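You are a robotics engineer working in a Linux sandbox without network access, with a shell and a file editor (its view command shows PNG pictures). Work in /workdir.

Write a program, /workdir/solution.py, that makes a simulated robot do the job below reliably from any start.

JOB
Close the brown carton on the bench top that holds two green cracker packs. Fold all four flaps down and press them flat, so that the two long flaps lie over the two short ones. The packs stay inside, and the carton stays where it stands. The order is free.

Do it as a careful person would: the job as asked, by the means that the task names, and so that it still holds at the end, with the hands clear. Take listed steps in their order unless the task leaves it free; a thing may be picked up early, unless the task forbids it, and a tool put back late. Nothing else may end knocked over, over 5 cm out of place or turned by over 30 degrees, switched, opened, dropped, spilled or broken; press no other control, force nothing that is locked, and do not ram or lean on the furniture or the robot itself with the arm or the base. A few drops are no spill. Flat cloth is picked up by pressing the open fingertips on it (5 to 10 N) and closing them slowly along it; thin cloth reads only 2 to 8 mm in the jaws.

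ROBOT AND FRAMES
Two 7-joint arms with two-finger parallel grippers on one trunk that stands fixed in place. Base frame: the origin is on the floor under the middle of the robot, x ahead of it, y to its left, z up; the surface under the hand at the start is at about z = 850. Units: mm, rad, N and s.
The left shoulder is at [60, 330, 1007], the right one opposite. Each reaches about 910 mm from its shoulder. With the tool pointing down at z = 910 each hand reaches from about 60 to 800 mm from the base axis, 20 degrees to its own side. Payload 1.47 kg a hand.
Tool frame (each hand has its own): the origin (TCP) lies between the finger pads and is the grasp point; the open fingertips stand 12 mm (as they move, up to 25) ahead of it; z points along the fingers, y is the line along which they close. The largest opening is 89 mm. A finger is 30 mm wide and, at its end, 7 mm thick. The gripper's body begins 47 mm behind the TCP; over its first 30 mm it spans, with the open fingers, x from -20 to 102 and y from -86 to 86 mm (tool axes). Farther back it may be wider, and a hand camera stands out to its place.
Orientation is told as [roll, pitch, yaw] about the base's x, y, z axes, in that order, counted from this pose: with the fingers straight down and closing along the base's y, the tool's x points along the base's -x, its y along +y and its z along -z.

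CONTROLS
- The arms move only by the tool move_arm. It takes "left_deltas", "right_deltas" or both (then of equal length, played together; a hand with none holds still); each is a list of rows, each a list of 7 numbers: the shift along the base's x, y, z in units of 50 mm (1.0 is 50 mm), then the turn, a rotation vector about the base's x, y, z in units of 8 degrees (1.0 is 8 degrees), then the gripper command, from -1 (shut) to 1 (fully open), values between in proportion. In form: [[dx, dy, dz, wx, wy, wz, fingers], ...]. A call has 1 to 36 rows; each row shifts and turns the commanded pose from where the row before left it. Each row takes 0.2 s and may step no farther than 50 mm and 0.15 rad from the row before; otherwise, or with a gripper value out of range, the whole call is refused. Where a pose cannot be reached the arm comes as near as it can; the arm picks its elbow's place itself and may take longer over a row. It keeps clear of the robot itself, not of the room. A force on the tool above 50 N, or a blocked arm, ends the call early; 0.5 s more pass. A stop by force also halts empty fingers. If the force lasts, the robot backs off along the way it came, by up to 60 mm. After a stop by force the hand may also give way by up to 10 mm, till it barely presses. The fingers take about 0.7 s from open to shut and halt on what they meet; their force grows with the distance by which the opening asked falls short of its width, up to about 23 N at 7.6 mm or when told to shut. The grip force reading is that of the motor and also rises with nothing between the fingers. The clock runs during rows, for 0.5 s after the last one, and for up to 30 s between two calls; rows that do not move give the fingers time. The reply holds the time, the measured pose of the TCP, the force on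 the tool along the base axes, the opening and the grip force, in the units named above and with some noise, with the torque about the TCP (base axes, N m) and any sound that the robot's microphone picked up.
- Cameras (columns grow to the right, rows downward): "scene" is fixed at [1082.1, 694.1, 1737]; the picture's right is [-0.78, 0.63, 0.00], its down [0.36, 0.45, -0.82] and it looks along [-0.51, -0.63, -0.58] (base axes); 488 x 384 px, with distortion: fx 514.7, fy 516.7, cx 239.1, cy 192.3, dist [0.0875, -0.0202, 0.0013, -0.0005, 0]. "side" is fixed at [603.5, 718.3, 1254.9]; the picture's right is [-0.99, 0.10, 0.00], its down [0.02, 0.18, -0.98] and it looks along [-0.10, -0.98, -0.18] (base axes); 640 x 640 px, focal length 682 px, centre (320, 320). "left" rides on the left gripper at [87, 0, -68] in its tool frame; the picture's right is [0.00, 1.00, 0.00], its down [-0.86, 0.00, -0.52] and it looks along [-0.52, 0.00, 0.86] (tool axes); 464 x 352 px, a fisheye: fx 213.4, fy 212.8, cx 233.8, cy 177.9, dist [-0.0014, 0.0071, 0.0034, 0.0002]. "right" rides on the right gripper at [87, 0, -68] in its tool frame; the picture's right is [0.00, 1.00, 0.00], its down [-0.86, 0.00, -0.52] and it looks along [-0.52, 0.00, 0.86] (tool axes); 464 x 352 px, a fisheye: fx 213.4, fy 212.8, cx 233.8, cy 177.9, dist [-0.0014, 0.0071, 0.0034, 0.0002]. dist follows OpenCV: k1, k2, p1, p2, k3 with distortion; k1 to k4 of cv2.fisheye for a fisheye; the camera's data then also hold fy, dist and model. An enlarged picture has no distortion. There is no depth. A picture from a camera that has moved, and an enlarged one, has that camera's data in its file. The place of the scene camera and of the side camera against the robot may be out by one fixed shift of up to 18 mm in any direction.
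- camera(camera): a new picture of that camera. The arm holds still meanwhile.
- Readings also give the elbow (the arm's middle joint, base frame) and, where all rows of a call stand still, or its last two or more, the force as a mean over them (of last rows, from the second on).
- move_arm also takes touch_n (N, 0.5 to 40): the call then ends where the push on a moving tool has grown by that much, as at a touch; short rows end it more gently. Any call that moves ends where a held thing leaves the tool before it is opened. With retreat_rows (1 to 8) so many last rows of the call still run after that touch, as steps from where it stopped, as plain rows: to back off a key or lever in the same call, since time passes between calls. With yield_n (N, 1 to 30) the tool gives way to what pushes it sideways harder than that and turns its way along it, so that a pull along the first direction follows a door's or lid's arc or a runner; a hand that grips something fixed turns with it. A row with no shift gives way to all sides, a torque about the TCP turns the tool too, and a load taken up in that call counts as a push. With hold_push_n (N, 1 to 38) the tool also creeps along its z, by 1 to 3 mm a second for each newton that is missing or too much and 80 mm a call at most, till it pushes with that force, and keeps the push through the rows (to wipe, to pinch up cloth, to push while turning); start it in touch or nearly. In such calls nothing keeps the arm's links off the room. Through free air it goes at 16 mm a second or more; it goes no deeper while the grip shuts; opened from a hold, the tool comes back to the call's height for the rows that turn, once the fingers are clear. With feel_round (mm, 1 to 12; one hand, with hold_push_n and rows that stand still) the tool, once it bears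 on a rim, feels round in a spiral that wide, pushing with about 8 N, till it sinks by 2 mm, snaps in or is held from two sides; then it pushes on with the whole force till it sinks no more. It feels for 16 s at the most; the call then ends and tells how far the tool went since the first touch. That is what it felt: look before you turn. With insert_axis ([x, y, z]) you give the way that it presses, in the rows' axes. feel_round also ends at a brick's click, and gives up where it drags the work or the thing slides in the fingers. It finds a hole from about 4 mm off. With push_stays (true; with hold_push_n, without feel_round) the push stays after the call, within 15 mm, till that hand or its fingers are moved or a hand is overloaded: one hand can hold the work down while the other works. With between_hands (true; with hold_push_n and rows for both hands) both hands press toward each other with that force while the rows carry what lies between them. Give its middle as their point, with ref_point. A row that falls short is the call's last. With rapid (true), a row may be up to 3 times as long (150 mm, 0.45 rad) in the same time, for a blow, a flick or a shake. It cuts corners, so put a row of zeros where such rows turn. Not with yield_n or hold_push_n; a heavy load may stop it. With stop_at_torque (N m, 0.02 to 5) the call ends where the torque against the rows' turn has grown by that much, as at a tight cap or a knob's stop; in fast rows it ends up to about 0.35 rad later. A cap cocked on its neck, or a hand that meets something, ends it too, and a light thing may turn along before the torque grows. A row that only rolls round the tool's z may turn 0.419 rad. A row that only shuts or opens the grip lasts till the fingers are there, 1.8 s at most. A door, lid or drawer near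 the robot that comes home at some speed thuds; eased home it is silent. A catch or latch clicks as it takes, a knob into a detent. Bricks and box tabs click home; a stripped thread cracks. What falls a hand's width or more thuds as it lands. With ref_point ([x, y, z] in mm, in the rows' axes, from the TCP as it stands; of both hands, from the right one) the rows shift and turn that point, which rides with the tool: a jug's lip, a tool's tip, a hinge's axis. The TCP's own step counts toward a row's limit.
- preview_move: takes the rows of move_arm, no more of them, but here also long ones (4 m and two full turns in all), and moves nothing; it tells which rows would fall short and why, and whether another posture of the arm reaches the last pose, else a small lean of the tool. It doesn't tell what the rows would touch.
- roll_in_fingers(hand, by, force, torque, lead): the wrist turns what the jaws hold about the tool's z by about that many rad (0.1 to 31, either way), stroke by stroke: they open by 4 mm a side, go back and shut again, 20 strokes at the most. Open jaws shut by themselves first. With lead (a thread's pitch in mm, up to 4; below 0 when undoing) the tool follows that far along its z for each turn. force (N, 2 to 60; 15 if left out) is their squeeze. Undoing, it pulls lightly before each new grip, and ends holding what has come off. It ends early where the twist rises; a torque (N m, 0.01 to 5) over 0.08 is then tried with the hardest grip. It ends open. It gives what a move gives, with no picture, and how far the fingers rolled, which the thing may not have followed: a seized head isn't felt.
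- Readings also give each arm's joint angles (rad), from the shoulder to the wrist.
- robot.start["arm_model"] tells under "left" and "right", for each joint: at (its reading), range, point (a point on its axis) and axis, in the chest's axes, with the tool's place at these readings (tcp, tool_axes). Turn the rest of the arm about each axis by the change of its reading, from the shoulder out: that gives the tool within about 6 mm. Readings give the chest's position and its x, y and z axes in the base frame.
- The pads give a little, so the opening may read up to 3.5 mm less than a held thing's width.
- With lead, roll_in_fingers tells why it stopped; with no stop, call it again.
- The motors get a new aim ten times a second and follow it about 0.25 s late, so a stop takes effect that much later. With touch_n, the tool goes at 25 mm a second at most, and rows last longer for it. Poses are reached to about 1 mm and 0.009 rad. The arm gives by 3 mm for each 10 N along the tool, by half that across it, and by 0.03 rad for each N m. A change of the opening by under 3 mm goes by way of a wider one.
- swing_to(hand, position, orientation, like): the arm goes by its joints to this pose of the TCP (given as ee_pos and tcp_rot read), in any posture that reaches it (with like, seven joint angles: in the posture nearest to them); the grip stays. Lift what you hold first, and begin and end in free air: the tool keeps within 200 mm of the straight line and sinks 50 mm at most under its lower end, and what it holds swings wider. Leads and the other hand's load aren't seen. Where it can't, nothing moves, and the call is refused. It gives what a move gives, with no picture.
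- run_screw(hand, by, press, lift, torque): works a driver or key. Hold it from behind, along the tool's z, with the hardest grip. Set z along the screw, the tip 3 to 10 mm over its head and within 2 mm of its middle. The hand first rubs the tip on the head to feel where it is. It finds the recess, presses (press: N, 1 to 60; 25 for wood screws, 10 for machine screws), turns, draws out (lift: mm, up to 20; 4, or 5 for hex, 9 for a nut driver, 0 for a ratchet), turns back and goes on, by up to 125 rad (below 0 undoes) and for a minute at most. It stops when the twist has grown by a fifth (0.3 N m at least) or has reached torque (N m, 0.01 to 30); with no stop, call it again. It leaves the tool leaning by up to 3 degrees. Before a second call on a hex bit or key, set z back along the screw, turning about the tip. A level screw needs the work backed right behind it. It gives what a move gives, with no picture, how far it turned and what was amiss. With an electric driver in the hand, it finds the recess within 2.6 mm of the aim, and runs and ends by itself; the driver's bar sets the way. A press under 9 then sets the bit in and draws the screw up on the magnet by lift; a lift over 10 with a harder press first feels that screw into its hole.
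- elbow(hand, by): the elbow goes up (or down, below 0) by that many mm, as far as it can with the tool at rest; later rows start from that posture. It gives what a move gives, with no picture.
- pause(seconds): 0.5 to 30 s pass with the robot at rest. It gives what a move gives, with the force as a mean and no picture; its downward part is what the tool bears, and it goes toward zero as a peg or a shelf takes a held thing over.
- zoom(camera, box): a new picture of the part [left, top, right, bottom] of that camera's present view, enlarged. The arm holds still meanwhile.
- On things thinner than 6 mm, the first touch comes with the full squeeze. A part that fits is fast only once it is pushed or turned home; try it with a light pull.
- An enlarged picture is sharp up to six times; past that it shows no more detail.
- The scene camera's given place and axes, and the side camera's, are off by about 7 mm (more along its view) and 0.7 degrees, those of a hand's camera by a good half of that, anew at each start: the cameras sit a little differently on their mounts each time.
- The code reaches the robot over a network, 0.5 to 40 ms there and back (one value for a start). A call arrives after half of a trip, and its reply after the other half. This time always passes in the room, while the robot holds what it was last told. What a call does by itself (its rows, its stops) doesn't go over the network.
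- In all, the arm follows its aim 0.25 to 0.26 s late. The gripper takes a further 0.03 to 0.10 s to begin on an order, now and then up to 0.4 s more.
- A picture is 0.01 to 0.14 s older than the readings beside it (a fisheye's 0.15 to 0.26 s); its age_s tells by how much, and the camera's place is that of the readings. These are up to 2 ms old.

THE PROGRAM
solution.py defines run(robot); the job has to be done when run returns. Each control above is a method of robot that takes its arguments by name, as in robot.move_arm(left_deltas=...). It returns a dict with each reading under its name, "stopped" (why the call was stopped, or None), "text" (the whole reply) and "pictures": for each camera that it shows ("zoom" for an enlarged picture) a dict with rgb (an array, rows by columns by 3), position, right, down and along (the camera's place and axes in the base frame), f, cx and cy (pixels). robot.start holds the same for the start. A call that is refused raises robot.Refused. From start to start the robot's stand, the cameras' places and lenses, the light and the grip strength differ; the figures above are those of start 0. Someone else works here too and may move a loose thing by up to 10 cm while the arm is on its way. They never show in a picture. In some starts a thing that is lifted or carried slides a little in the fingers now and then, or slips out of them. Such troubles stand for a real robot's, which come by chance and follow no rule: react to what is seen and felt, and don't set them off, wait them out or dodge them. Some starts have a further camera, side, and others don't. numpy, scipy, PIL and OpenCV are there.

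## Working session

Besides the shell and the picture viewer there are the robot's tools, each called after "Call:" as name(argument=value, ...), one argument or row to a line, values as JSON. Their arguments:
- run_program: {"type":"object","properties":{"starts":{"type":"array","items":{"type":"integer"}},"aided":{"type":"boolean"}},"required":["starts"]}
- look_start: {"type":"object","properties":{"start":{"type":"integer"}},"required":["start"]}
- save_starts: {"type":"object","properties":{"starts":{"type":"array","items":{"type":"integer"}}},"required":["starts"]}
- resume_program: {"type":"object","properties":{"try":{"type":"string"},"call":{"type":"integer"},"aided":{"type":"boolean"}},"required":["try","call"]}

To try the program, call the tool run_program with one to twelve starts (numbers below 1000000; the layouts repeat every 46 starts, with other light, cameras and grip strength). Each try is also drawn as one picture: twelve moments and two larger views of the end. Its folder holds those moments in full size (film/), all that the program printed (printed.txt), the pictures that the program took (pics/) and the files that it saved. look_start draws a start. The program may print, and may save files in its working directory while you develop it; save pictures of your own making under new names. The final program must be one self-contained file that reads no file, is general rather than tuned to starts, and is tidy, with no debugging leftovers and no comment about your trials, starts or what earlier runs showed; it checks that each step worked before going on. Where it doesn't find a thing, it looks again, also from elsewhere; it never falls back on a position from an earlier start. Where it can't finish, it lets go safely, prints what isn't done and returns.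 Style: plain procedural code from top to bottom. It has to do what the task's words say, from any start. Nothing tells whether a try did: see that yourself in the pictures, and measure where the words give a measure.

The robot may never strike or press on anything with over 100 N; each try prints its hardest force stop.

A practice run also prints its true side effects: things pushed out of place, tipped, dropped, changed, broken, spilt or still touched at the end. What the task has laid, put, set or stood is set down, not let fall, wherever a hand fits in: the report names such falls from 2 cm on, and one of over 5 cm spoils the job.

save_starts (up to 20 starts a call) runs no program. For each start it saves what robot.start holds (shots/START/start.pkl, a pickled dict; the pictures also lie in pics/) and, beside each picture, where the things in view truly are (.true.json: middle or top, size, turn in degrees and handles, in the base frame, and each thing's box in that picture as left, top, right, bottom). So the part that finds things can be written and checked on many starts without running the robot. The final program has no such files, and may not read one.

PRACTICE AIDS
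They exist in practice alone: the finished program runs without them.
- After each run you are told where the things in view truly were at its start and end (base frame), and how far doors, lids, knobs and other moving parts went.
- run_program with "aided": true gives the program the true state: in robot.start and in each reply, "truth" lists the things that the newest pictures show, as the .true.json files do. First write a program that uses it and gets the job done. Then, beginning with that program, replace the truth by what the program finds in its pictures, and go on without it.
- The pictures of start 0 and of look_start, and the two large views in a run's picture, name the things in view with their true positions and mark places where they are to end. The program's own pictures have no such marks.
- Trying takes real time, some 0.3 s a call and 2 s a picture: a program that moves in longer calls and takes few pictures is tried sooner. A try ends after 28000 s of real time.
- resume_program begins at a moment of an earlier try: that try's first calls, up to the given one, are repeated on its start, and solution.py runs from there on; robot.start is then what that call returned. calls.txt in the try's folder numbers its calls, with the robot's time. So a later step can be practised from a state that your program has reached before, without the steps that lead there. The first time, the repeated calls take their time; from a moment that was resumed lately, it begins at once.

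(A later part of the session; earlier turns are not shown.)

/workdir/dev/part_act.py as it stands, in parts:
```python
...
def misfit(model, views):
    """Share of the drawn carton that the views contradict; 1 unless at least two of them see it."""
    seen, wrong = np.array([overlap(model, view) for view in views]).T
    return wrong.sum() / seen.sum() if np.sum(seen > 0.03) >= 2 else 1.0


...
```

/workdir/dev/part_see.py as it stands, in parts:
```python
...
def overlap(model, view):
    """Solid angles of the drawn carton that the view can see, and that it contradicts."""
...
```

```bash
cd /workdir; python3 - <<'EOF'
p='dev/part_act.py'
s=open(p).read()
s=s.replace('''    """Share of the drawn carton that the views contradict; 1 unless at least two of them see it."""
    seen, wrong = np.array([overlap(model, view) for view in views]).T
    return wrong.sum() / seen.sum() if np.sum(seen > 0.03) >= 2 else 1.0
''','''    """Share of the drawn carton that the views contradict; 1 where they see too little of it."""
    seen, wrong = np.sum([overlap(model, view) for view in views], axis=0)
    return wrong / seen if seen > 0.2 else 1.0
''')
open(p,'w').write(s)
EOF
cat dev/part_see.py dev/part_act.py > solution.py; python3 - <<'EOF'
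import ast,collections
src=open('/workdir/solution.py').read(); t=ast.parse(src)
loads=collections.Counter(n.id for n in ast.walk(t) if isinstance(n,ast.Name) and isinstance(n.ctx,ast.Load))
stores={n.id for n in ast.walk(t) if isinstance(n,ast.Name) and isinstance(n.ctx,ast.Store)}|{n.name for n in t.body if isinstance(n,ast.FunctionDef)}
print('unused',[s for s in stores if not loads[s]])
for f in t.body:
    if isinstance(f,ast.FunctionDef):
        L={n.id for n in ast.walk(f) if isinstance(n,ast.Name) and isinstance(n.ctx,ast.Load)}
        S={n.id for n in ast.walk(f) if isinstance(n,ast.Name) and isinstance(n.ctx,ast.Store)}|{a.arg for a in f.args.args}
        if S-L-{'_'}: print(f.name,S-L)
print(len(src.splitlines()),max(map(len,src.splitlines())))
EOF
sed -n '/^def first_belief/,$p' solution.py
```

```text
unused ['_', 'run']
589 118
def first_belief():
    """Mean and covariance of the model before anything is seen: some open carton on the bench."""
    mean = [600, 0, 0, 300, 220, BENCH + 90, BENCH, 240, 180, 20] + [-0.2] * 4 + [0] * 24
    spread = [500, 500, 10, 80, 60, 50, 6, 60, 50, 15] + [0.6] * 4
    spread += ([3] * 3 + [0.005] * 3) * 2 + ([10] * 3 + [0.01] * 3) * 2
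    return np.array(mean, float), np.diag(np.square(spread))


def loosened(belief, flap=None):
    """The belief after some time: the carton may have been moved, and this flap swung."""
    loose = np.r_[X, Y, YAW, FOLD]
    spread = [60, 60, 0.3] + [1.0 if other == flap else 0.15 for other in range(4)]
    covariance = belief[1].copy()
    covariance[loose, :] = covariance[:, loose] = 0
    covariance[loose, loose] = np.square(spread)
    return belief[0], covariance


def with_felt_rim(belief, rim):
    """The belief corrected by the height of the rim as the fingers felt it."""
    mean, covariance = belief
    gain = covariance[:, RIM] / (covariance[RIM, RIM] + 2.0 ** 2)
    return mean + gain * (rim - mean[RIM]), covariance - np.outer(gain, covariance[RIM])


def misfit(model, views):
    """Share of the drawn carton that the views contradict; 1 where they see too little of it."""
    seen, wrong = np.sum([overlap(model, view) for view in views], axis=0)
    return wrong / seen if seen > 0.2 else 1.0


def has_moved(before, after):
    """Whether the carton's corners lie elsewhere in one model than in the other."""
    swing = abs(after[YAW] - before[YAW]) * np.hypot(after[LENGTH], after[WIDTH]) / 2
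    return np.linalg.norm((after - before)[[X, Y]]) + swing > 18


def find_carton(views):
    """A first belief about an open carton with green packs in it, or None."""
    belief = first_belief()
    guesses = np.tile(belief[0], (6, 1))
    guesses[:, [X, Y]] = likely_place(views)
    guesses[:, YAW] = np.arange(6) * np.pi / 6
    model, covariance = fit(guesses, views, belief)
    drawn = seen = 0.0
    for view in views:
        rays, shares, _ = view[BLURS[1]]
        packs = render(model[None], view, rays, BLURS[1])[0, :, 1]
        drawn, seen = drawn + packs.sum(), seen + packs @ shares[:, 1]
    holds_packs = drawn > 20 and seen > 0.6 * drawn
    return (model, covariance) if holds_packs and misfit(model, views) < MISFIT else None


def follow_carton(views, belief):
    """The belief brought up to date with new views, or None. A moved carton is sought more widely."""
    found = fit([belief[0]], views, belief)
    if has_moved(belief[0], found[0]) or misfit(found[0], views) > MISFIT / 2:
        guesses = np.tile(belief[0], (7, 1))
        guesses[:4, [X, Y]] += [[70, 0], [-70, 0], [0, 70], [0, -70]]
        guesses[4:, [X, Y]] = likely_place(views)
        guesses[4:, YAW] += [-0.4, 0, 0.4]
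        found = min(found, fit(guesses, views, belief), key=lambda other: misfit(other[0], views))
    return found if misfit(found[0], views) < MISFIT else None


# ---------------------------------------------------------------- moving and looking

def rows_through(start, poses, step, turn_step=0.13):
    """Rows that take a shut hand from the start pose through these poses."""
    rows = []
    for (origin, was), (target, turn) in zip([start] + poses, poses):
        shift, swing = target - origin, Rotation.from_matrix(turn @ was.T).as_rotvec()
        count = int(np.ceil(max(np.linalg.norm(shift) / step, np.linalg.norm(swing) / turn_step, 1)))
        rows += [np.r_[shift / count / 50, swing / count / np.radians(8), -1].tolist()] * count
    return rows


def fingertips(state, hand):
    tcp, turn = tool_pose(state["reading"], hand)
    return tcp + TIP * turn[:, 2]


def is_at(state, hand, pose):
    tcp, turn = tool_pose(state["reading"], hand)
    return np.linalg.norm(tcp - pose[0]) < 12 and np.allclose(turn, pose[1], atol=0.1)


def move(robot, state, hand, poses, step=40.0, **guard):
    """Move a hand through these poses; gives whether it arrived without being stopped."""
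    rows = rows_through(tool_pose(state["reading"], hand), poses, step)
    for first in range(0, len(rows), 36):
        state["reading"] = robot.move_arm(**{hand + "_deltas": rows[first:first + 36]}, **guard)
        if state["reading"]["stopped"]:
            return False
    return is_at(state, hand, poses[-1])


def clear_height(model):
    """Height of the fingertips at which they pass over all flaps."""
    return model[RIM] + model[WIDTH] / 2 + HEADROOM


def rise_clear(robot, state, hand):
    """Lift the fingertips above all flaps: back along the tool, and leaning where reach runs out."""
    top = clear_height((state["belief"] or first_belief())[0])
    tcp, turn = tool_pose(state["reading"], hand)
    rise = top - fingertips(state, hand)[2]
    if rise < 15 or move(robot, state, hand, [(tcp + turn[:, 2] * rise / turn[2, 2], turn)], step=25):
        return True
    tip = np.r_[fingertips(state, hand)[:2], top]
    turn = Rotation.from_rotvec(0.4 * unit(np.cross(tip - SHOULDER[hand], UP))).as_matrix() @ turn
    return move(robot, state, hand, [(tip - TIP * turn[:, 2], turn)], step=25)


def withdraw(robot, state, hand, lookout=LOOKOUTS[0]):
    """Take a hand clear of the flaps and to a lookout, elbow up; gives whether it got there."""
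    if not rise_clear(robot, state, hand):
        return False
    x, y, z, yaw = lookout
    side = 1 if hand == "left" else -1
    place = np.array([x, side * y, z], float)
    pose = place, Rotation.from_euler("z", side * yaw).as_matrix() @ TOOL_DOWN
    wound = abs(state["reading"][hand + "_joint angles"][6] - POSTURE[6]) > 2
    if not wound and not is_at(state, hand, pose):
        move(robot, state, hand, [pose])
    if wound or abs(state["reading"][hand + "_joint angles"][2] - POSTURE[2]) > 0.4:
        try:
            state["reading"] = robot.swing_to(hand=hand, position=place.tolist(),
                                              orientation=[0, 0, side * yaw], like=POSTURE)
        except robot.Refused:
            move(robot, state, hand, [pose])
    return is_at(state, hand, pose)


def look(robot, state, flap=None, names=CAMERAS[:3]):
    """Update the belief from where the hands are; gives whether the carton was seen."""
    state["reading"] = robot.pause(seconds=0.5)
    views = [make_view(name, robot.camera(camera=name)["pictures"][name], state["reading"]) for name in names]
    if state["belief"] is None:
        belief = find_carton(views)
    else:
        belief = follow_carton(views, loosened(state["belief"], flap))
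    state["belief"] = belief or state["belief"]
    return belief is not None


def search(robot, state, flap=None):
    """Look with all cameras from one lookout after another; gives whether the carton was seen."""
    for lookout in LOOKOUTS:
        for hand in HANDS:
            withdraw(robot, state, hand, lookout)
        if look(robot, state, flap, state["cameras"]):
            return True
    return False


# ---------------------------------------------------------------- folding

def upright_tool(model, hand):
    """Fingers down and square to the carton, turned so that the wrist is well within its range."""
    offset = model[[X, Y]] - SHOULDER[hand][:2]
    easy = np.arctan2(offset[1], offset[0]) + (1.1 if hand == "left" else -1.1)
    yaw = easy + (model[YAW] - easy + np.pi / 4) % (np.pi / 2) - np.pi / 4
    return Rotation.from_euler("z", yaw).as_matrix() @ TOOL_DOWN


def reach_for(model, flap, hand, tip):
    """A pose for the fingertips at this point over a flap, and how much the arm stretches for it.

    To gain reach the hand leans along the hinge and slides toward the hinge's nearer end, but it
    keeps to the middle where it dips between the long flaps. A stretch above 1 is out of reach.
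    """
    middle, _, half = hinge(model, flap)
    away = unit(half) * np.sign(half @ (middle - SHOULDER[hand]))
    slide = np.linalg.norm(half) - 45
    if flap < 2:
        slide *= np.clip((tip[2] - middle[2]) / (model[WIDTH] / 2 - OVERLAP), 0, 1)
    upright = upright_tool(model, hand)
    for stretch in np.arange(0, 1.03, 0.02):
        turn = Rotation.from_rotvec(np.cross(away, UP) * stretch * 0.85).as_matrix() @ upright
        tcp = tip - away * stretch * slide - TIP * turn[:, 2]
        arm = tcp - WRIST * turn[:, 2] - SHOULDER[hand]
        if np.linalg.norm(arm - WRIST_OFFSET * unit(arm - turn[:, 2] * (arm @ turn[:, 2]))) < ARM:
            break
    return (tcp, turn), stretch


def plan_stroke(model, flap, hand):
    """Poses above the flap, beside it, along its arc to just past flat and above it again."""
    middle, inward, _ = hinge(model, flap)
    length = model[WIDTH] / 2
    finger = 15.0 if abs(upright_tool(model, hand)[:, 0] @ inward) > 0.7 else 7.0
    arc = []
    for fold in np.linspace(min(model[FOLD[flap]], 1.2), FLAT, 16):
        lever = length if fold < 0 else length - OVERLAP
        across = lever * np.sin(fold) - finger - CARD / 2 * np.cos(fold)
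        height = lever * np.cos(fold) + (CARD / 2 * np.sin(fold) if fold >= 0 else -OVERLAP)
        arc.append(middle + across * inward + height * UP)
    beside = arc[0] - STANDOFF * inward + STANDOFF * max(np.sin(model[FOLD[flap]]), 0) * UP
    top = clear_height(model)
    lift = [np.r_[arc[-1][:2], z] for z in np.linspace(arc[-1][2], top, 5)[1:]]
    tips = [np.r_[beside[:2], top], beside] + arc + [arc[-1] - 28 * UP] + lift
    poses, stretches = zip(*[reach_for(model, flap, hand, tip) for tip in tips])
    effort = 400 * max(stretches) + np.linalg.norm(beside - SHOULDER[hand])
    return {"hand": hand, "above": poses[0], "beside": poses[1], "arc": list(poses[2:-4]),
            "lift": list(poses[-4:]), "flat": arc[-1][2], "effort": effort}


def choose_stroke(robot, state, flap):
    """The stroke of the hand that reaches this flap more easily, with the other one withdrawn."""
    plans = [plan_stroke(state["belief"][0], flap, hand) for hand in HANDS]
    for plan in sorted(plans, key=lambda plan: plan["effort"]):
        hand = plan["hand"]
        if not withdraw(robot, state, HANDS[1 - HANDS.index(hand)]):
            continue
        poses = [plan["above"], plan["beside"]] + plan["arc"] + plan["lift"]
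        rows = rows_through(tool_pose(state["reading"], hand), poses, 1000, np.pi)
        if "every row is in reach" in robot.preview_move(**{hand + "_deltas": rows})["text"]:
            return plan
    return None


def still_in_place(robot, state, flap):
    """Look again: is the carton, with this flap, where the stroke was planned for?"""
    before = state["belief"][0]
    if not look(robot, state):
        return False
    after = state["belief"][0]
    return not has_moved(before, after) and abs(after - before)[FOLD[flap]] < 0.2


def is_flat(state, flap):
    return state["belief"][0][FOLD[flap]] > FLAT - FLAT_WITHIN


def stroke(robot, state, flap):
    """Go behind a flap, sweep it down, press it and look at it; gives what went wrong, or None."""
    plan = choose_stroke(robot, state, flap)
    if plan is None:
        return "neither hand has a free way to it"
    hand = plan["hand"]
    if not move(robot, state, hand, [plan["above"]]):
        return "the hand did not get above it"
    if not still_in_place(robot, state, flap):
        return "the carton was not where it had been"

    plan = plan_stroke(state["belief"][0], flap, hand)
    if not move(robot, state, hand, [plan["above"], plan["beside"]], touch_n=TOUCH):
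        return "the fingers met something on the way down"
    if not still_in_place(robot, state, flap):
        return "the carton was not where it had been"

    model, covariance = state["belief"]
    plan = plan_stroke(model, flap, hand)
    if move(robot, state, hand, plan["arc"], touch_n=TOUCH):
        return "the fingers did not feel it come to its stop"
    felt = fingertips(state, hand)[2]
    if abs(felt - plan["flat"]) > min(8 + 5 * np.sqrt(covariance[RIM, RIM]), 25):
        return "the fingers were not stopped at the height of the rim"

    state["reading"] = robot.move_arm(**{hand + "_deltas": [[0, 0, 0, 0, 0, 0, -1]] * 10}, hold_push_n=PRESS)
    if state["reading"][hand + "_wrist_force"][2] < PRESS / 2 or fingertips(state, hand)[2] < felt - 8:
        return "it gave way under the press"
    if not move(robot, state, hand, plan["lift"], step=25):
        return "the hand did not get clear of it"
    if not (look(robot, state, flap) or search(robot, state, flap)):
        return "the carton was not to be seen"
    if not is_flat(state, flap):
        return "it did not stay down"
    state["belief"] = with_felt_rim(state["belief"], model[RIM] + felt - plan["flat"])
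    return None


def distance_to(state, flap):
    return np.linalg.norm(hinge(state["belief"][0], flap)[0][:2])


def flap_name(state, flap):
    near = distance_to(state, flap) < distance_to(state, flap ^ 1)
    return f"{'near' if near else 'far'} {'short' if flap < 2 else 'long'} flap"


def fold_flap(robot, state, flap):
    """Fold one flap, starting over from a new look after any trouble; gives whether it is flat."""
    for _ in range(ATTEMPTS):
        trouble = stroke(robot, state, flap)
        if trouble is None:
            return True
        print(f"The {flap_name(state, flap)} is not done yet: {trouble}.")
        if not search(robot, state, flap):
            print("The carton is not to be seen.")
            return False
    return False


def close_carton(robot, state):
    """Do the job; gives what is not done, or None."""
    pictures = robot.start["pictures"]
    state["belief"] = find_carton([make_view(name, pictures[name], robot.start) for name in state["cameras"]])
    if not search(robot, state):
        return "no open carton with green packs is to be seen, so no flap is folded"

    pending = sorted(range(4), key=lambda flap: (flap >= 2, distance_to(state, flap)))
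    for _ in range(3):
        while pending and fold_flap(robot, state, pending[0]):
            pending.pop(0)
        if pending:
            break
        if not search(robot, state):
            return "the flaps were folded, but the carton was not to be seen for the last check"
        pending = [flap for flap in (2, 3) if not is_flat(state, flap)]
        if not pending:
            return None
    return "not pressed flat: " + ", ".join(flap_name(state, flap) for flap in pending)


def run(robot):
    cameras = [name for name in CAMERAS if name in robot.start["pictures"]]
    state = {"reading": robot.start, "belief": None, "cameras": cameras}
    try:
        undone = close_carton(robot, state)
    except robot.Refused as refusal:
        undone = f"the robot refused a call ({refusal})"
    clear = [withdraw(robot, state, hand) for hand in HANDS]
    if not all(clear):
        print("A hand did not get back to its rest.")
    print(f"Not done: {undone}." if undone else "The carton is closed, with the long flaps flat over the short ones.")
```

Call:
run_program(
  starts=[1001,2047,3113,14290,25871,48662,137503,266914,391025,544436,708847,983258],
)

```text
start 1001: the program ran to its end; ended at 154 s after 88 calls; force stops 0; side effects: none; picture: runs/020_start1001/film.png
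truly, at the start (base frame, mm): spare carton left flap middle [769.0, 146.0, 983.0], turned to 7.0 degrees (shut -90.0, open 60.0); spare carton right flap middle [530.0, -92.0, 983.0], turned to 5.0 degrees (shut -90.0, open 60.0); spare carton front flap middle [538.0, 138.0, 977.0], turned to 35.2 degrees (shut -90.0, open 60.0); spare carton back flap middle [738.0, -63.0, 988.0], turned to 4.0 degrees (shut -90.0, open 60.0); cracker pack middle [601.0, -21.0, 881.0], turned -45.0 degrees; cookie pack middle [394.0, -510.0, 1092.0], turned -138.0 degrees; spare carton middle [649.0, 27.0, 886.0], turned -135.0 degrees
truly, at the end (base frame, mm): spare carton left flap middle [721.0, 98.0, 922.0], turned to -90.0 degrees (shut -90.0, open 60.0); spare carton right flap middle [578.0, -45.0, 922.0], turned to -90.0 degrees (shut -90.0, open 60.0); spare carton front flap middle [606.0, 70.0, 927.0], turned to -90.0 degrees (shut -90.0, open 60.0); spare carton back flap middle [693.0, -17.0, 927.0], turned to -90.0 degrees (shut -90.0, open 60.0); cookie pack middle [394.0, -510.0, 1092.0], turned -138.0 degrees; crisp bag middle [393.0, -556.0, 1351.0], turned -120.0 degrees; cookie pack middle [437.0, -555.0, 1092.0], turned -134.0 degrees
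truly, parts that move: spare carton left flap turns from -90 (shut) to 60 (open) degrees: 7 at the start, -90 to 7 on the way, -90 at the end; spare carton right flap turns from -90 (shut) to 60 (open) degrees: 5 at the start, -90 to 5 on the way, -90 at the end; spare carton front flap turns from -90 (shut) to 60 (open) degrees: 35.2 at the start, -90 to 35.6 on the way, -90 at the end; spare carton back flap turns from -90 (shut) to 60 (open) degrees: 4 at the start, -90 to 4.1 on the way, -90 at the end
The carton is closed, with the long flaps flat over the short ones.

start 2047: the program ran to its end; ended at 161 s after 87 calls; force stops 0; side effects: none; picture: runs/020_start2047/film.png
truly, at the start (base frame, mm): spare carton left flap middle [733.0, 111.0, 983.0], turned to 7.0 degrees (shut -90.0, open 60.0); spare carton right flap middle [495.0, -127.0, 983.0], turned to 5.0 degrees (shut -90.0, open 60.0); spare carton front flap middle [502.0, 102.0, 977.0], turned to 35.2 degrees (shut -90.0, open 60.0); spare carton back flap middle [703.0, -98.0, 988.0], turned to 4.0 degrees (shut -90.0, open 60.0); cracker pack middle [566.0, -56.0, 881.0], turned -45.0 degrees; cookie pack middle [358.0, -546.0, 1092.0], turned -138.0 degrees; spare carton middle [613.0, -9.0, 886.0], turned -135.0 degrees
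truly, at the end (base frame, mm): spare carton left flap middle [685.0, 63.0, 922.0], turned to -90.0 degrees (shut -90.0, open 60.0); spare carton right flap middle [543.0, -80.0, 922.0], turned to -90.0 degrees (shut -90.0, open 60.0); spare carton front flap middle [571.0, 35.0, 927.0], turned to -90.0 degrees (shut -90.0, open 60.0); spare carton back flap middle [658.0, -52.0, 927.0], turned to -90.0 degrees (shut -90.0, open 60.0); cookie pack middle [358.0, -546.0, 1092.0], turned -138.0 degrees; crisp bag middle [357.0, -592.0, 1351.0], turned -120.0 degrees; cookie pack middle [402.0, -590.0, 1092.0], turned -134.0 degrees
truly, parts that move: spare carton left flap turns from -90 (shut) to 60 (open) degrees: 7 at the start, -90 to 7 on the way, -90 at the end; spare carton right flap turns from -90 (shut) to 60 (open) degrees: 5 at the start, -90 to 5 on the way, -90 at the end; spare carton front flap turns from -90 (shut) to 60 (open) degrees: 35.2 at the start, -90 to 35.6 on the way, -90 at the end; spare carton back flap turns from -90 (shut) to 60 (open) degrees: 4 at the start, -90 to 4.1 on the way, -90 at the end
The carton is closed, with the long flaps flat over the short ones.

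start 3113: the program ran to its end; ended at 161 s after 87 calls; force stops 0; side effects: none; picture: runs/020_start3113/film.png
truly, at the start (base frame, mm): spare carton left flap middle [769.0, 146.0, 983.0], turned to 7.0 degrees (shut -90.0, open 60.0); spare carton right flap middle [530.0, -92.0, 983.0], turned to 5.0 degrees (shut -90.0, open 60.0); spare carton front flap middle [538.0, 138.0, 977.0], turned to 35.2 degrees (shut -90.0, open 60.0); spare carton back flap middle [738.0, -63.0, 988.0], turned to 4.0 degrees (shut -90.0, open 60.0); cookie pack middle [394.0, -510.0, 1092.0], turned -138.0 degrees; crisp bag middle [393.0, -556.0, 1351.0], turned -120.0 degrees
truly, at the end (base frame, mm): spare carton left flap middle [721.0, 98.0, 922.0], turned to -90.0 degrees (shut -90.0, open 60.0); spare carton right flap middle [578.0, -45.0, 922.0], turned to -90.0 degrees (shut -90.0, open 60.0); spare carton front flap middle [606.0, 70.0, 927.0], turned to -90.0 degrees (shut -90.0, open 60.0); spare carton back flap middle [693.0, -17.0, 927.0], turned to -90.0 degrees (shut -90.0, open 60.0); cookie pack middle [394.0, -510.0, 1092.0], turned -138.0 degrees; crisp bag middle [393.0, -556.0, 1351.0], turned -120.0 degrees; cookie pack middle [437.0, -555.0, 1092.0], turned -134.0 degrees
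truly, parts that move: spare carton left flap turns from -90 (shut) to 60 (open) degrees: 7 at the start, -90 to 7 on the way, -90 at the end; spare carton right flap turns from -90 (shut) to 60 (open) degrees: 5 at the start, -90 to 5 on the way, -90 at the end; spare carton front flap turns from -90 (shut) to 60 (open) degrees: 35.2 at the start, -90 to 35.6 on the way, -90 at the end; spare carton back flap turns from -90 (shut) to 60 (open) degrees: 4 at the start, -90 to 4.1 on the way, -90 at the end
The carton is closed, with the long flaps flat over the short ones.

start 14290: the program ran to its end; ended at 161 s after 87 calls; force stops 0; side effects: none; picture: runs/020_start14290/film.png
truly, at the start (base frame, mm): spare carton left flap middle [769.0, 76.0, 983.0], turned to 7.0 degrees (shut -90.0, open 60.0); spare carton right flap middle [530.0, -162.0, 983.0], turned to 5.0 degrees (shut -90.0, open 60.0); spare carton front flap middle [538.0, 67.0, 977.0], turned to 35.2 degrees (shut -90.0, open 60.0); spare carton back flap middle [738.0, -133.0, 988.0], turned to 4.0 degrees (shut -90.0, open 60.0); cookie pack middle [394.0, -581.0, 1092.0], turned -138.0 degrees; cracker pack middle [601.0, -92.0, 881.0], turned -45.0 degrees
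truly, at the end (base frame, mm): spare carton left flap middle [721.0, 27.0, 922.0], turned to -90.0 degrees (shut -90.0, open 60.0); spare carton right flap middle [578.0, -115.0, 922.0], turned to -90.0 degrees (shut -90.0, open 60.0); spare carton front flap middle [606.0, 0.0, 927.0], turned to -90.0 degrees (shut -90.0, open 60.0); spare carton back flap middle [693.0, -87.0, 927.0], turned to -90.0 degrees (shut -90.0, open 60.0); cookie pack middle [394.0, -581.0, 1092.0], turned -138.0 degrees; crisp bag middle [393.0, -627.0, 1351.0], turned -120.0 degrees
truly, parts that move: spare carton left flap turns from -90 (shut) to 60 (open) degrees: 7 at the start, -90 to 7 on the way, -90 at the end; spare carton right flap turns from -90 (shut) to 60 (open) degrees: 5 at the start, -90 to 5 on the way, -90 at the end; spare carton front flap turns from -90 (shut) to 60 (open) degrees: 35.2 at the start, -90 to 35.6 on the way, -90 at the end; spare carton back flap turns from -90 (shut) to 60 (open) degrees: 4 at the start, -90 to 4.1 on the way, -90 at the end
The carton is closed, with the long flaps flat over the short ones.

start 25871: the program ran to its end; ended at 152 s after 89 calls; force stops 0; side effects: none; picture: runs/020_start25871/film.png
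truly, at the start (base frame, mm): spare carton left flap middle [769.0, 146.0, 983.0], turned to 7.0 degrees (shut -90.0, open 60.0); spare carton right flap middle [530.0, -92.0, 983.0], turned to 5.0 degrees (shut -90.0, open 60.0); spare carton front flap middle [538.0, 138.0, 977.0], turned to 35.2 degrees (shut -90.0, open 60.0); spare carton back flap middle [738.0, -63.0, 988.0], turned to 4.0 degrees (shut -90.0, open 60.0); cookie pack middle [394.0, -510.0, 1092.0], turned -138.0 degrees; cookie pack middle [437.0, -555.0, 1092.0], turned -134.0 degrees; cracker pack middle [601.0, -21.0, 881.0], turned -45.0 degrees
truly, at the end (base frame, mm): spare carton left flap middle [721.0, 98.0, 922.0], turned to -90.0 degrees (shut -90.0, open 60.0); spare carton right flap middle [578.0, -45.0, 922.0], turned to -90.0 degrees (shut -90.0, open 60.0); spare carton front flap middle [606.0, 70.0, 927.0], turned to -90.0 degrees (shut -90.0, open 60.0); spare carton back flap middle [693.0, -17.0, 927.0], turned to -90.0 degrees (shut -90.0, open 60.0); cookie pack middle [394.0, -510.0, 1092.0], turned -138.0 degrees; crisp bag middle [393.0, -556.0, 1351.0], turned -120.0 degrees; cookie pack middle [437.0, -555.0, 1092.0], turned -134.0 degrees
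truly, parts that move: spare carton left flap turns from -90 (shut) to 60 (open) degrees: 7 at the start, -90 to 7 on the way, -90 at the end; spare carton right flap turns from -90 (shut) to 60 (open) degrees: 5 at the start, -90 to 5 on the way, -90 at the end; spare carton front flap turns from -90 (shut) to 60 (open) degrees: 35.2 at the start, -90 to 35.6 on the way, -90 at the end; spare carton back flap turns from -90 (shut) to 60 (open) degrees: 4 at the start, -90 to 4.1 on the way, -90 at the end
The carton is closed, with the long flaps flat over the short ones.

start 48662: the program ran to its end; ended at 150 s after 87 calls; force stops 0; side effects: none; picture: runs/020_start48662/film.png
truly, at the start (base frame, mm): spare carton left flap middle [733.0, 111.0, 983.0], turned to 7.0 degrees (shut -90.0, open 60.0); spare carton right flap middle [495.0, -127.0, 983.0], turned to 5.0 degrees (shut -90.0, open 60.0); spare carton front flap middle [502.0, 102.0, 977.0], turned to 35.2 degrees (shut -90.0, open 60.0); spare carton back flap middle [703.0, -98.0, 988.0], turned to 4.0 degrees (shut -90.0, open 60.0); cracker pack middle [566.0, -56.0, 881.0], turned -45.0 degrees; cookie pack middle [358.0, -546.0, 1092.0], turned -138.0 degrees
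truly, at the end (base frame, mm): spare carton left flap middle [685.0, 63.0, 922.0], turned to -90.0 degrees (shut -90.0, open 60.0); spare carton right flap middle [543.0, -80.0, 922.0], turned to -90.0 degrees (shut -90.0, open 60.0); spare carton front flap middle [571.0, 35.0, 927.0], turned to -90.0 degrees (shut -90.0, open 60.0); spare carton back flap middle [658.0, -52.0, 927.0], turned to -90.0 degrees (shut -90.0, open 60.0); cookie pack middle [358.0, -546.0, 1092.0], turned -138.0 degrees; crisp bag middle [357.0, -592.0, 1351.0], turned -120.0 degrees; cookie pack middle [402.0, -590.0, 1092.0], turned -134.0 degrees
truly, parts that move: spare carton left flap turns from -90 (shut) to 60 (open) degrees: 7 at the start, -90 to 7 on the way, -90 at the end; spare carton right flap turns from -90 (shut) to 60 (open) degrees: 5 at the start, -90 to 5 on the way, -90 at the end; spare carton front flap turns from -90 (shut) to 60 (open) degrees: 35.2 at the start, -90 to 35.6 on the way, -90 at the end; spare carton back flap turns from -90 (shut) to 60 (open) degrees: 4 at the start, -90 to 4.1 on the way, -90 at the end
The carton is closed, with the long flaps flat over the short ones.

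start 137503: the program ran to its end; ended at 166 s after 87 calls; force stops 0; side effects: none; picture: runs/020_start137503/film.png
truly, at the start (base frame, mm): spare carton left flap middle [769.0, 76.0, 983.0], turned to 7.0 degrees (shut -90.0, open 60.0); spare carton right flap middle [530.0, -162.0, 983.0], turned to 5.0 degrees (shut -90.0, open 60.0); spare carton front flap middle [538.0, 67.0, 977.0], turned to 35.2 degrees (shut -90.0, open 60.0); spare carton back flap middle [738.0, -133.0, 988.0], turned to 4.0 degrees (shut -90.0, open 60.0); cracker pack middle [601.0, -92.0, 881.0], turned -45.0 degrees; cookie pack middle [394.0, -581.0, 1092.0], turned -138.0 degrees
truly, at the end (base frame, mm): spare carton left flap middle [721.0, 27.0, 922.0], turned to -90.0 degrees (shut -90.0, open 60.0); spare carton right flap middle [578.0, -115.0, 922.0], turned to -90.0 degrees (shut -90.0, open 60.0); spare carton front flap middle [606.0, 0.0, 927.0], turned to -90.0 degrees (shut -90.0, open 60.0); spare carton back flap middle [693.0, -87.0, 927.0], turned to -90.0 degrees (shut -90.0, open 60.0); cookie pack middle [394.0, -581.0, 1092.0], turned -138.0 degrees; crisp bag middle [393.0, -627.0, 1351.0], turned -120.0 degrees
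truly, parts that move: spare carton left flap turns from -90 (shut) to 60 (open) degrees: 7 at the start, -90 to 7 on the way, -90 at the end; spare carton right flap turns from -90 (shut) to 60 (open) degrees: 5 at the start, -90 to 5 on the way, -90 at the end; spare carton front flap turns from -90 (shut) to 60 (open) degrees: 35.2 at the start, -90 to 35.6 on the way, -90 at the end; spare carton back flap turns from -90 (shut) to 60 (open) degrees: 4 at the start, -90 to 4.1 on the way, -90 at the end
The carton is closed, with the long flaps flat over the short ones.

start 266914: the program ran to its end; ended at 152 s after 88 calls; force stops 0; side effects: none; picture: runs/020_start266914/film.png
truly, at the start (base frame, mm): spare carton left flap middle [769.0, 146.0, 983.0], turned to 7.0 degrees (shut -90.0, open 60.0); spare carton right flap middle [530.0, -92.0, 983.0], turned to 5.0 degrees (shut -90.0, open 60.0); spare carton front flap middle [538.0, 137.0, 977.0], turned to 35.2 degrees (shut -90.0, open 60.0); spare carton back flap middle [738.0, -63.0, 988.0], turned to 4.0 degrees (shut -90.0, open 60.0); cookie pack middle [393.0, -510.0, 1092.0], turned -138.0 degrees; cracker pack middle [601.0, -21.0, 881.0], turned -45.0 degrees
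truly, at the end (base frame, mm): spare carton left flap middle [721.0, 98.0, 922.0], turned to -90.0 degrees (shut -90.0, open 60.0); spare carton right flap middle [578.0, -45.0, 922.0], turned to -90.0 degrees (shut -90.0, open 60.0); spare carton front flap middle [606.0, 70.0, 927.0], turned to -90.0 degrees (shut -90.0, open 60.0); spare carton back flap middle [693.0, -17.0, 927.0], turned to -90.0 degrees (shut -90.0, open 60.0); cookie pack middle [393.0, -510.0, 1092.0], turned -138.0 degrees; crisp bag middle [392.0, -556.0, 1351.0], turned -120.0 degrees; cookie pack middle [437.0, -555.0, 1092.0], turned -134.0 degrees
truly, parts that move: spare carton left flap turns from -90 (shut) to 60 (open) degrees: 7 at the start, -90 to 7 on the way, -90 at the end; spare carton right flap turns from -90 (shut) to 60 (open) degrees: 5 at the start, -90 to 5 on the way, -90 at the end; spare carton front flap turns from -90 (shut) to 60 (open) degrees: 35.2 at the start, -90 to 35.6 on the way, -90 at the end; spare carton back flap turns from -90 (shut) to 60 (open) degrees: 4 at the start, -90 to 4.1 on the way, -90 at the end
The carton is closed, with the long flaps flat over the short ones.

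start 391025: the program ran to its end; ended at 163 s after 88 calls; force stops 0; side effects: none; picture: runs/020_start391025/film.png
truly, at the start (base frame, mm): spare carton left flap middle [769.0, 146.0, 983.0], turned to 7.0 degrees (shut -90.0, open 60.0); spare carton right flap middle [530.0, -92.0, 983.0], turned to 5.0 degrees (shut -90.0, open 60.0); spare carton front flap middle [538.0, 138.0, 977.0], turned to 35.2 degrees (shut -90.0, open 60.0); spare carton back flap middle [738.0, -63.0, 988.0], turned to 4.0 degrees (shut -90.0, open 60.0); cookie pack middle [394.0, -510.0, 1092.0], turned -138.0 degrees; cracker pack middle [601.0, -21.0, 881.0], turned -45.0 degrees
truly, at the end (base frame, mm): spare carton left flap middle [721.0, 98.0, 922.0], turned to -90.0 degrees (shut -90.0, open 60.0); spare carton right flap middle [578.0, -45.0, 922.0], turned to -90.0 degrees (shut -90.0, open 60.0); spare carton front flap middle [606.0, 70.0, 927.0], turned to -90.0 degrees (shut -90.0, open 60.0); spare carton back flap middle [693.0, -17.0, 927.0], turned to -90.0 degrees (shut -90.0, open 60.0); cookie pack middle [394.0, -510.0, 1092.0], turned -138.0 degrees; crisp bag middle [393.0, -556.0, 1351.0], turned -120.0 degrees; cookie pack middle [437.0, -555.0, 1092.0], turned -134.0 degrees
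truly, parts that move: spare carton left flap turns from -90 (shut) to 60 (open) degrees: 7 at the start, -90 to 7 on the way, -90 at the end; spare carton right flap turns from -90 (shut) to 60 (open) degrees: 5 at the start, -90 to 5 on the way, -90 at the end; spare carton front flap turns from -90 (shut) to 60 (open) degrees: 35.2 at the start, -90 to 35.6 on the way, -90 at the end; spare carton back flap turns from -90 (shut) to 60 (open) degrees: 4 at the start, -90 to 4.1 on the way, -90 at the end
The carton is closed, with the long flaps flat over the short ones.

start 544436: the program ran to its end; ended at 157 s after 87 calls; force stops 0; side effects: none; picture: runs/020_start544436/film.png
truly, at the start (base frame, mm): spare carton left flap middle [733.0, 111.0, 983.0], turned to 7.0 degrees (shut -90.0, open 60.0); spare carton right flap middle [495.0, -127.0, 983.0], turned to 5.0 degrees (shut -90.0, open 60.0); spare carton front flap middle [502.0, 102.0, 977.0], turned to 35.2 degrees (shut -90.0, open 60.0); spare carton back flap middle [703.0, -98.0, 988.0], turned to 4.0 degrees (shut -90.0, open 60.0); cookie pack middle [358.0, -546.0, 1092.0], turned -138.0 degrees; crisp bag middle [357.0, -592.0, 1351.0], turned -120.0 degrees; cracker pack middle [566.0, -56.0, 881.0], turned -45.0 degrees; cookie pack middle [402.0, -590.0, 1092.0], turned -134.0 degrees
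truly, at the end (base frame, mm): spare carton left flap middle [686.0, 63.0, 922.0], turned to -90.0 degrees (shut -90.0, open 60.0); spare carton right flap middle [543.0, -80.0, 922.0], turned to -90.0 degrees (shut -90.0, open 60.0); spare carton front flap middle [571.0, 35.0, 927.0], turned to -90.0 degrees (shut -90.0, open 60.0); spare carton back flap middle [658.0, -52.0, 927.0], turned to -90.0 degrees (shut -90.0, open 60.0); cookie pack middle [358.0, -546.0, 1092.0], turned -138.0 degrees; crisp bag middle [357.0, -592.0, 1351.0], turned -120.0 degrees; cookie pack middle [402.0, -590.0, 1092.0], turned -134.0 degrees
truly, parts that move: spare carton left flap turns from -90 (shut) to 60 (open) degrees: 7 at the start, -90 to 7 on the way, -90 at the end; spare carton right flap turns from -90 (shut) to 60 (open) degrees: 5 at the start, -90 to 5 on the way, -90 at the end; spare carton front flap turns from -90 (shut) to 60 (open) degrees: 35.2 at the start, -90 to 35.6 on the way, -90 at the end; spare carton back flap turns from -90 (shut) to 60 (open) degrees: 4 at the start, -90 to 4.1 on the way, -90 at the end
The carton is closed, with the long flaps flat over the short ones.

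start 708847: the program ran to its end; ended at 159 s after 89 calls; force stops 0; side effects: none; picture: runs/020_start708847/film.png
truly, at the start (base frame, mm): spare carton left flap middle [769.0, 146.0, 983.0], turned to 7.0 degrees (shut -90.0, open 60.0); spare carton right flap middle [530.0, -92.0, 983.0], turned to 5.0 degrees (shut -90.0, open 60.0); spare carton front flap middle [538.0, 138.0, 977.0], turned to 35.2 degrees (shut -90.0, open 60.0); spare carton back flap middle [738.0, -63.0, 988.0], turned to 4.0 degrees (shut -90.0, open 60.0); cookie pack middle [394.0, -510.0, 1092.0], turned -138.0 degrees; cracker pack middle [601.0, -21.0, 881.0], turned -45.0 degrees; cookie pack middle [437.0, -555.0, 1092.0], turned -134.0 degrees
truly, at the end (base frame, mm): spare carton left flap middle [721.0, 98.0, 922.0], turned to -90.0 degrees (shut -90.0, open 60.0); spare carton right flap middle [578.0, -45.0, 922.0], turned to -90.0 degrees (shut -90.0, open 60.0); spare carton front flap middle [606.0, 70.0, 927.0], turned to -90.0 degrees (shut -90.0, open 60.0); spare carton back flap middle [693.0, -17.0, 927.0], turned to -90.0 degrees (shut -90.0, open 60.0); cookie pack middle [394.0, -510.0, 1092.0], turned -138.0 degrees; crisp bag middle [393.0, -556.0, 1351.0], turned -120.0 degrees; cookie pack middle [437.0, -555.0, 1092.0], turned -134.0 degrees
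truly, parts that move: spare carton left flap turns from -90 (shut) to 60 (open) degrees: 7 at the start, -90 to 7 on the way, -90 at the end; spare carton right flap turns from -90 (shut) to 60 (open) degrees: 5 at the start, -90 to 5 on the way, -90 at the end; spare carton front flap turns from -90 (shut) to 60 (open) degrees: 35.2 at the start, -90 to 35.6 on the way, -90 at the end; spare carton back flap turns from -90 (shut) to 60 (open) degrees: 4 at the start, -90 to 4.1 on the way, -90 at the end
The carton is closed, with the long flaps flat over the short ones.

start 983258: the program ran to its end; ended at 160 s after 88 calls; force stops 0; side effects: none; picture: runs/020_start983258/film.png
truly, at the start (base frame, mm): spare carton left flap middle [733.0, 111.0, 983.0], turned to 7.0 degrees (shut -90.0, open 60.0); spare carton right flap middle [495.0, -127.0, 983.0], turned to 5.0 degrees (shut -90.0, open 60.0); spare carton front flap middle [502.0, 102.0, 977.0], turned to 35.2 degrees (shut -90.0, open 60.0); spare carton back flap middle [703.0, -98.0, 988.0], turned to 4.0 degrees (shut -90.0, open 60.0); cracker pack middle [566.0, -56.0, 881.0], turned -45.0 degrees; cookie pack middle [358.0, -546.0, 1092.0], turned -138.0 degrees; spare carton middle [613.0, -9.0, 886.0], turned -135.0 degrees; cracker pack middle [665.0, 43.0, 881.0], turned -45.0 degrees; cookie pack middle [402.0, -590.0, 1092.0], turned -134.0 degrees; crisp bag middle [357.0, -592.0, 1351.0], turned -120.0 degrees
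truly, at the end (base frame, mm): spare carton left flap middle [685.0, 63.0, 922.0], turned to -90.0 degrees (shut -90.0, open 60.0); spare carton right flap middle [543.0, -80.0, 922.0], turned to -90.0 degrees (shut -90.0, open 60.0); spare carton front flap middle [571.0, 35.0, 927.0], turned to -90.0 degrees (shut -90.0, open 60.0); spare carton back flap middle [658.0, -52.0, 927.0], turned to -90.0 degrees (shut -90.0, open 60.0); cookie pack middle [358.0, -546.0, 1092.0], turned -138.0 degrees; crisp bag middle [357.0, -592.0, 1351.0], turned -120.0 degrees; cookie pack middle [402.0, -590.0, 1092.0], turned -134.0 degrees
truly, parts that move: spare carton left flap turns from -90 (shut) to 60 (open) degrees: 7 at the start, -90 to 7 on the way, -90 at the end; spare carton right flap turns from -90 (shut) to 60 (open) degrees: 5 at the start, -90 to 5 on the way, -90 at the end; spare carton front flap turns from -90 (shut) to 60 (open) degrees: 35.2 at the start, -90 to 35.6 on the way, -90 at the end; spare carton back flap turns from -90 (shut) to 60 (open) degrees: 4 at the start, -90 to 4.1 on the way, -90 at the end
The carton is closed, with the long flaps flat over the short ones.
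```

```bash
cd /workdir; python3 - <<'EOF'
import cv2,glob,numpy as np
ims=[]
for d in sorted(glob.glob('runs/020_start*')):
    im=cv2.imread(d+'/film.png'); t=im[400:600,960:1280]
    t=cv2.resize(t,(400,250),interpolation=cv2.INTER_CUBIC); cv2.putText(t,d.split('start')[1],(5,240),0,0.6,(0,255,255),2); ims.append(t)
cv2.imwrite('dev/ends.png',np.vstack([np.hstack(ims[i:i+4]) for i in range(0,12,4)]))
EOF
cmp solution.py runs/020_start1001/solution.py && echo same; grep -nE "open\(|truth|dbg|pickle|imread|start [0-9]" solution.py; cat runs/020_start*/printed.txt | sort | uniq -c
```

```text
same
     12 The carton is closed, with the long flaps flat over the short ones.
```

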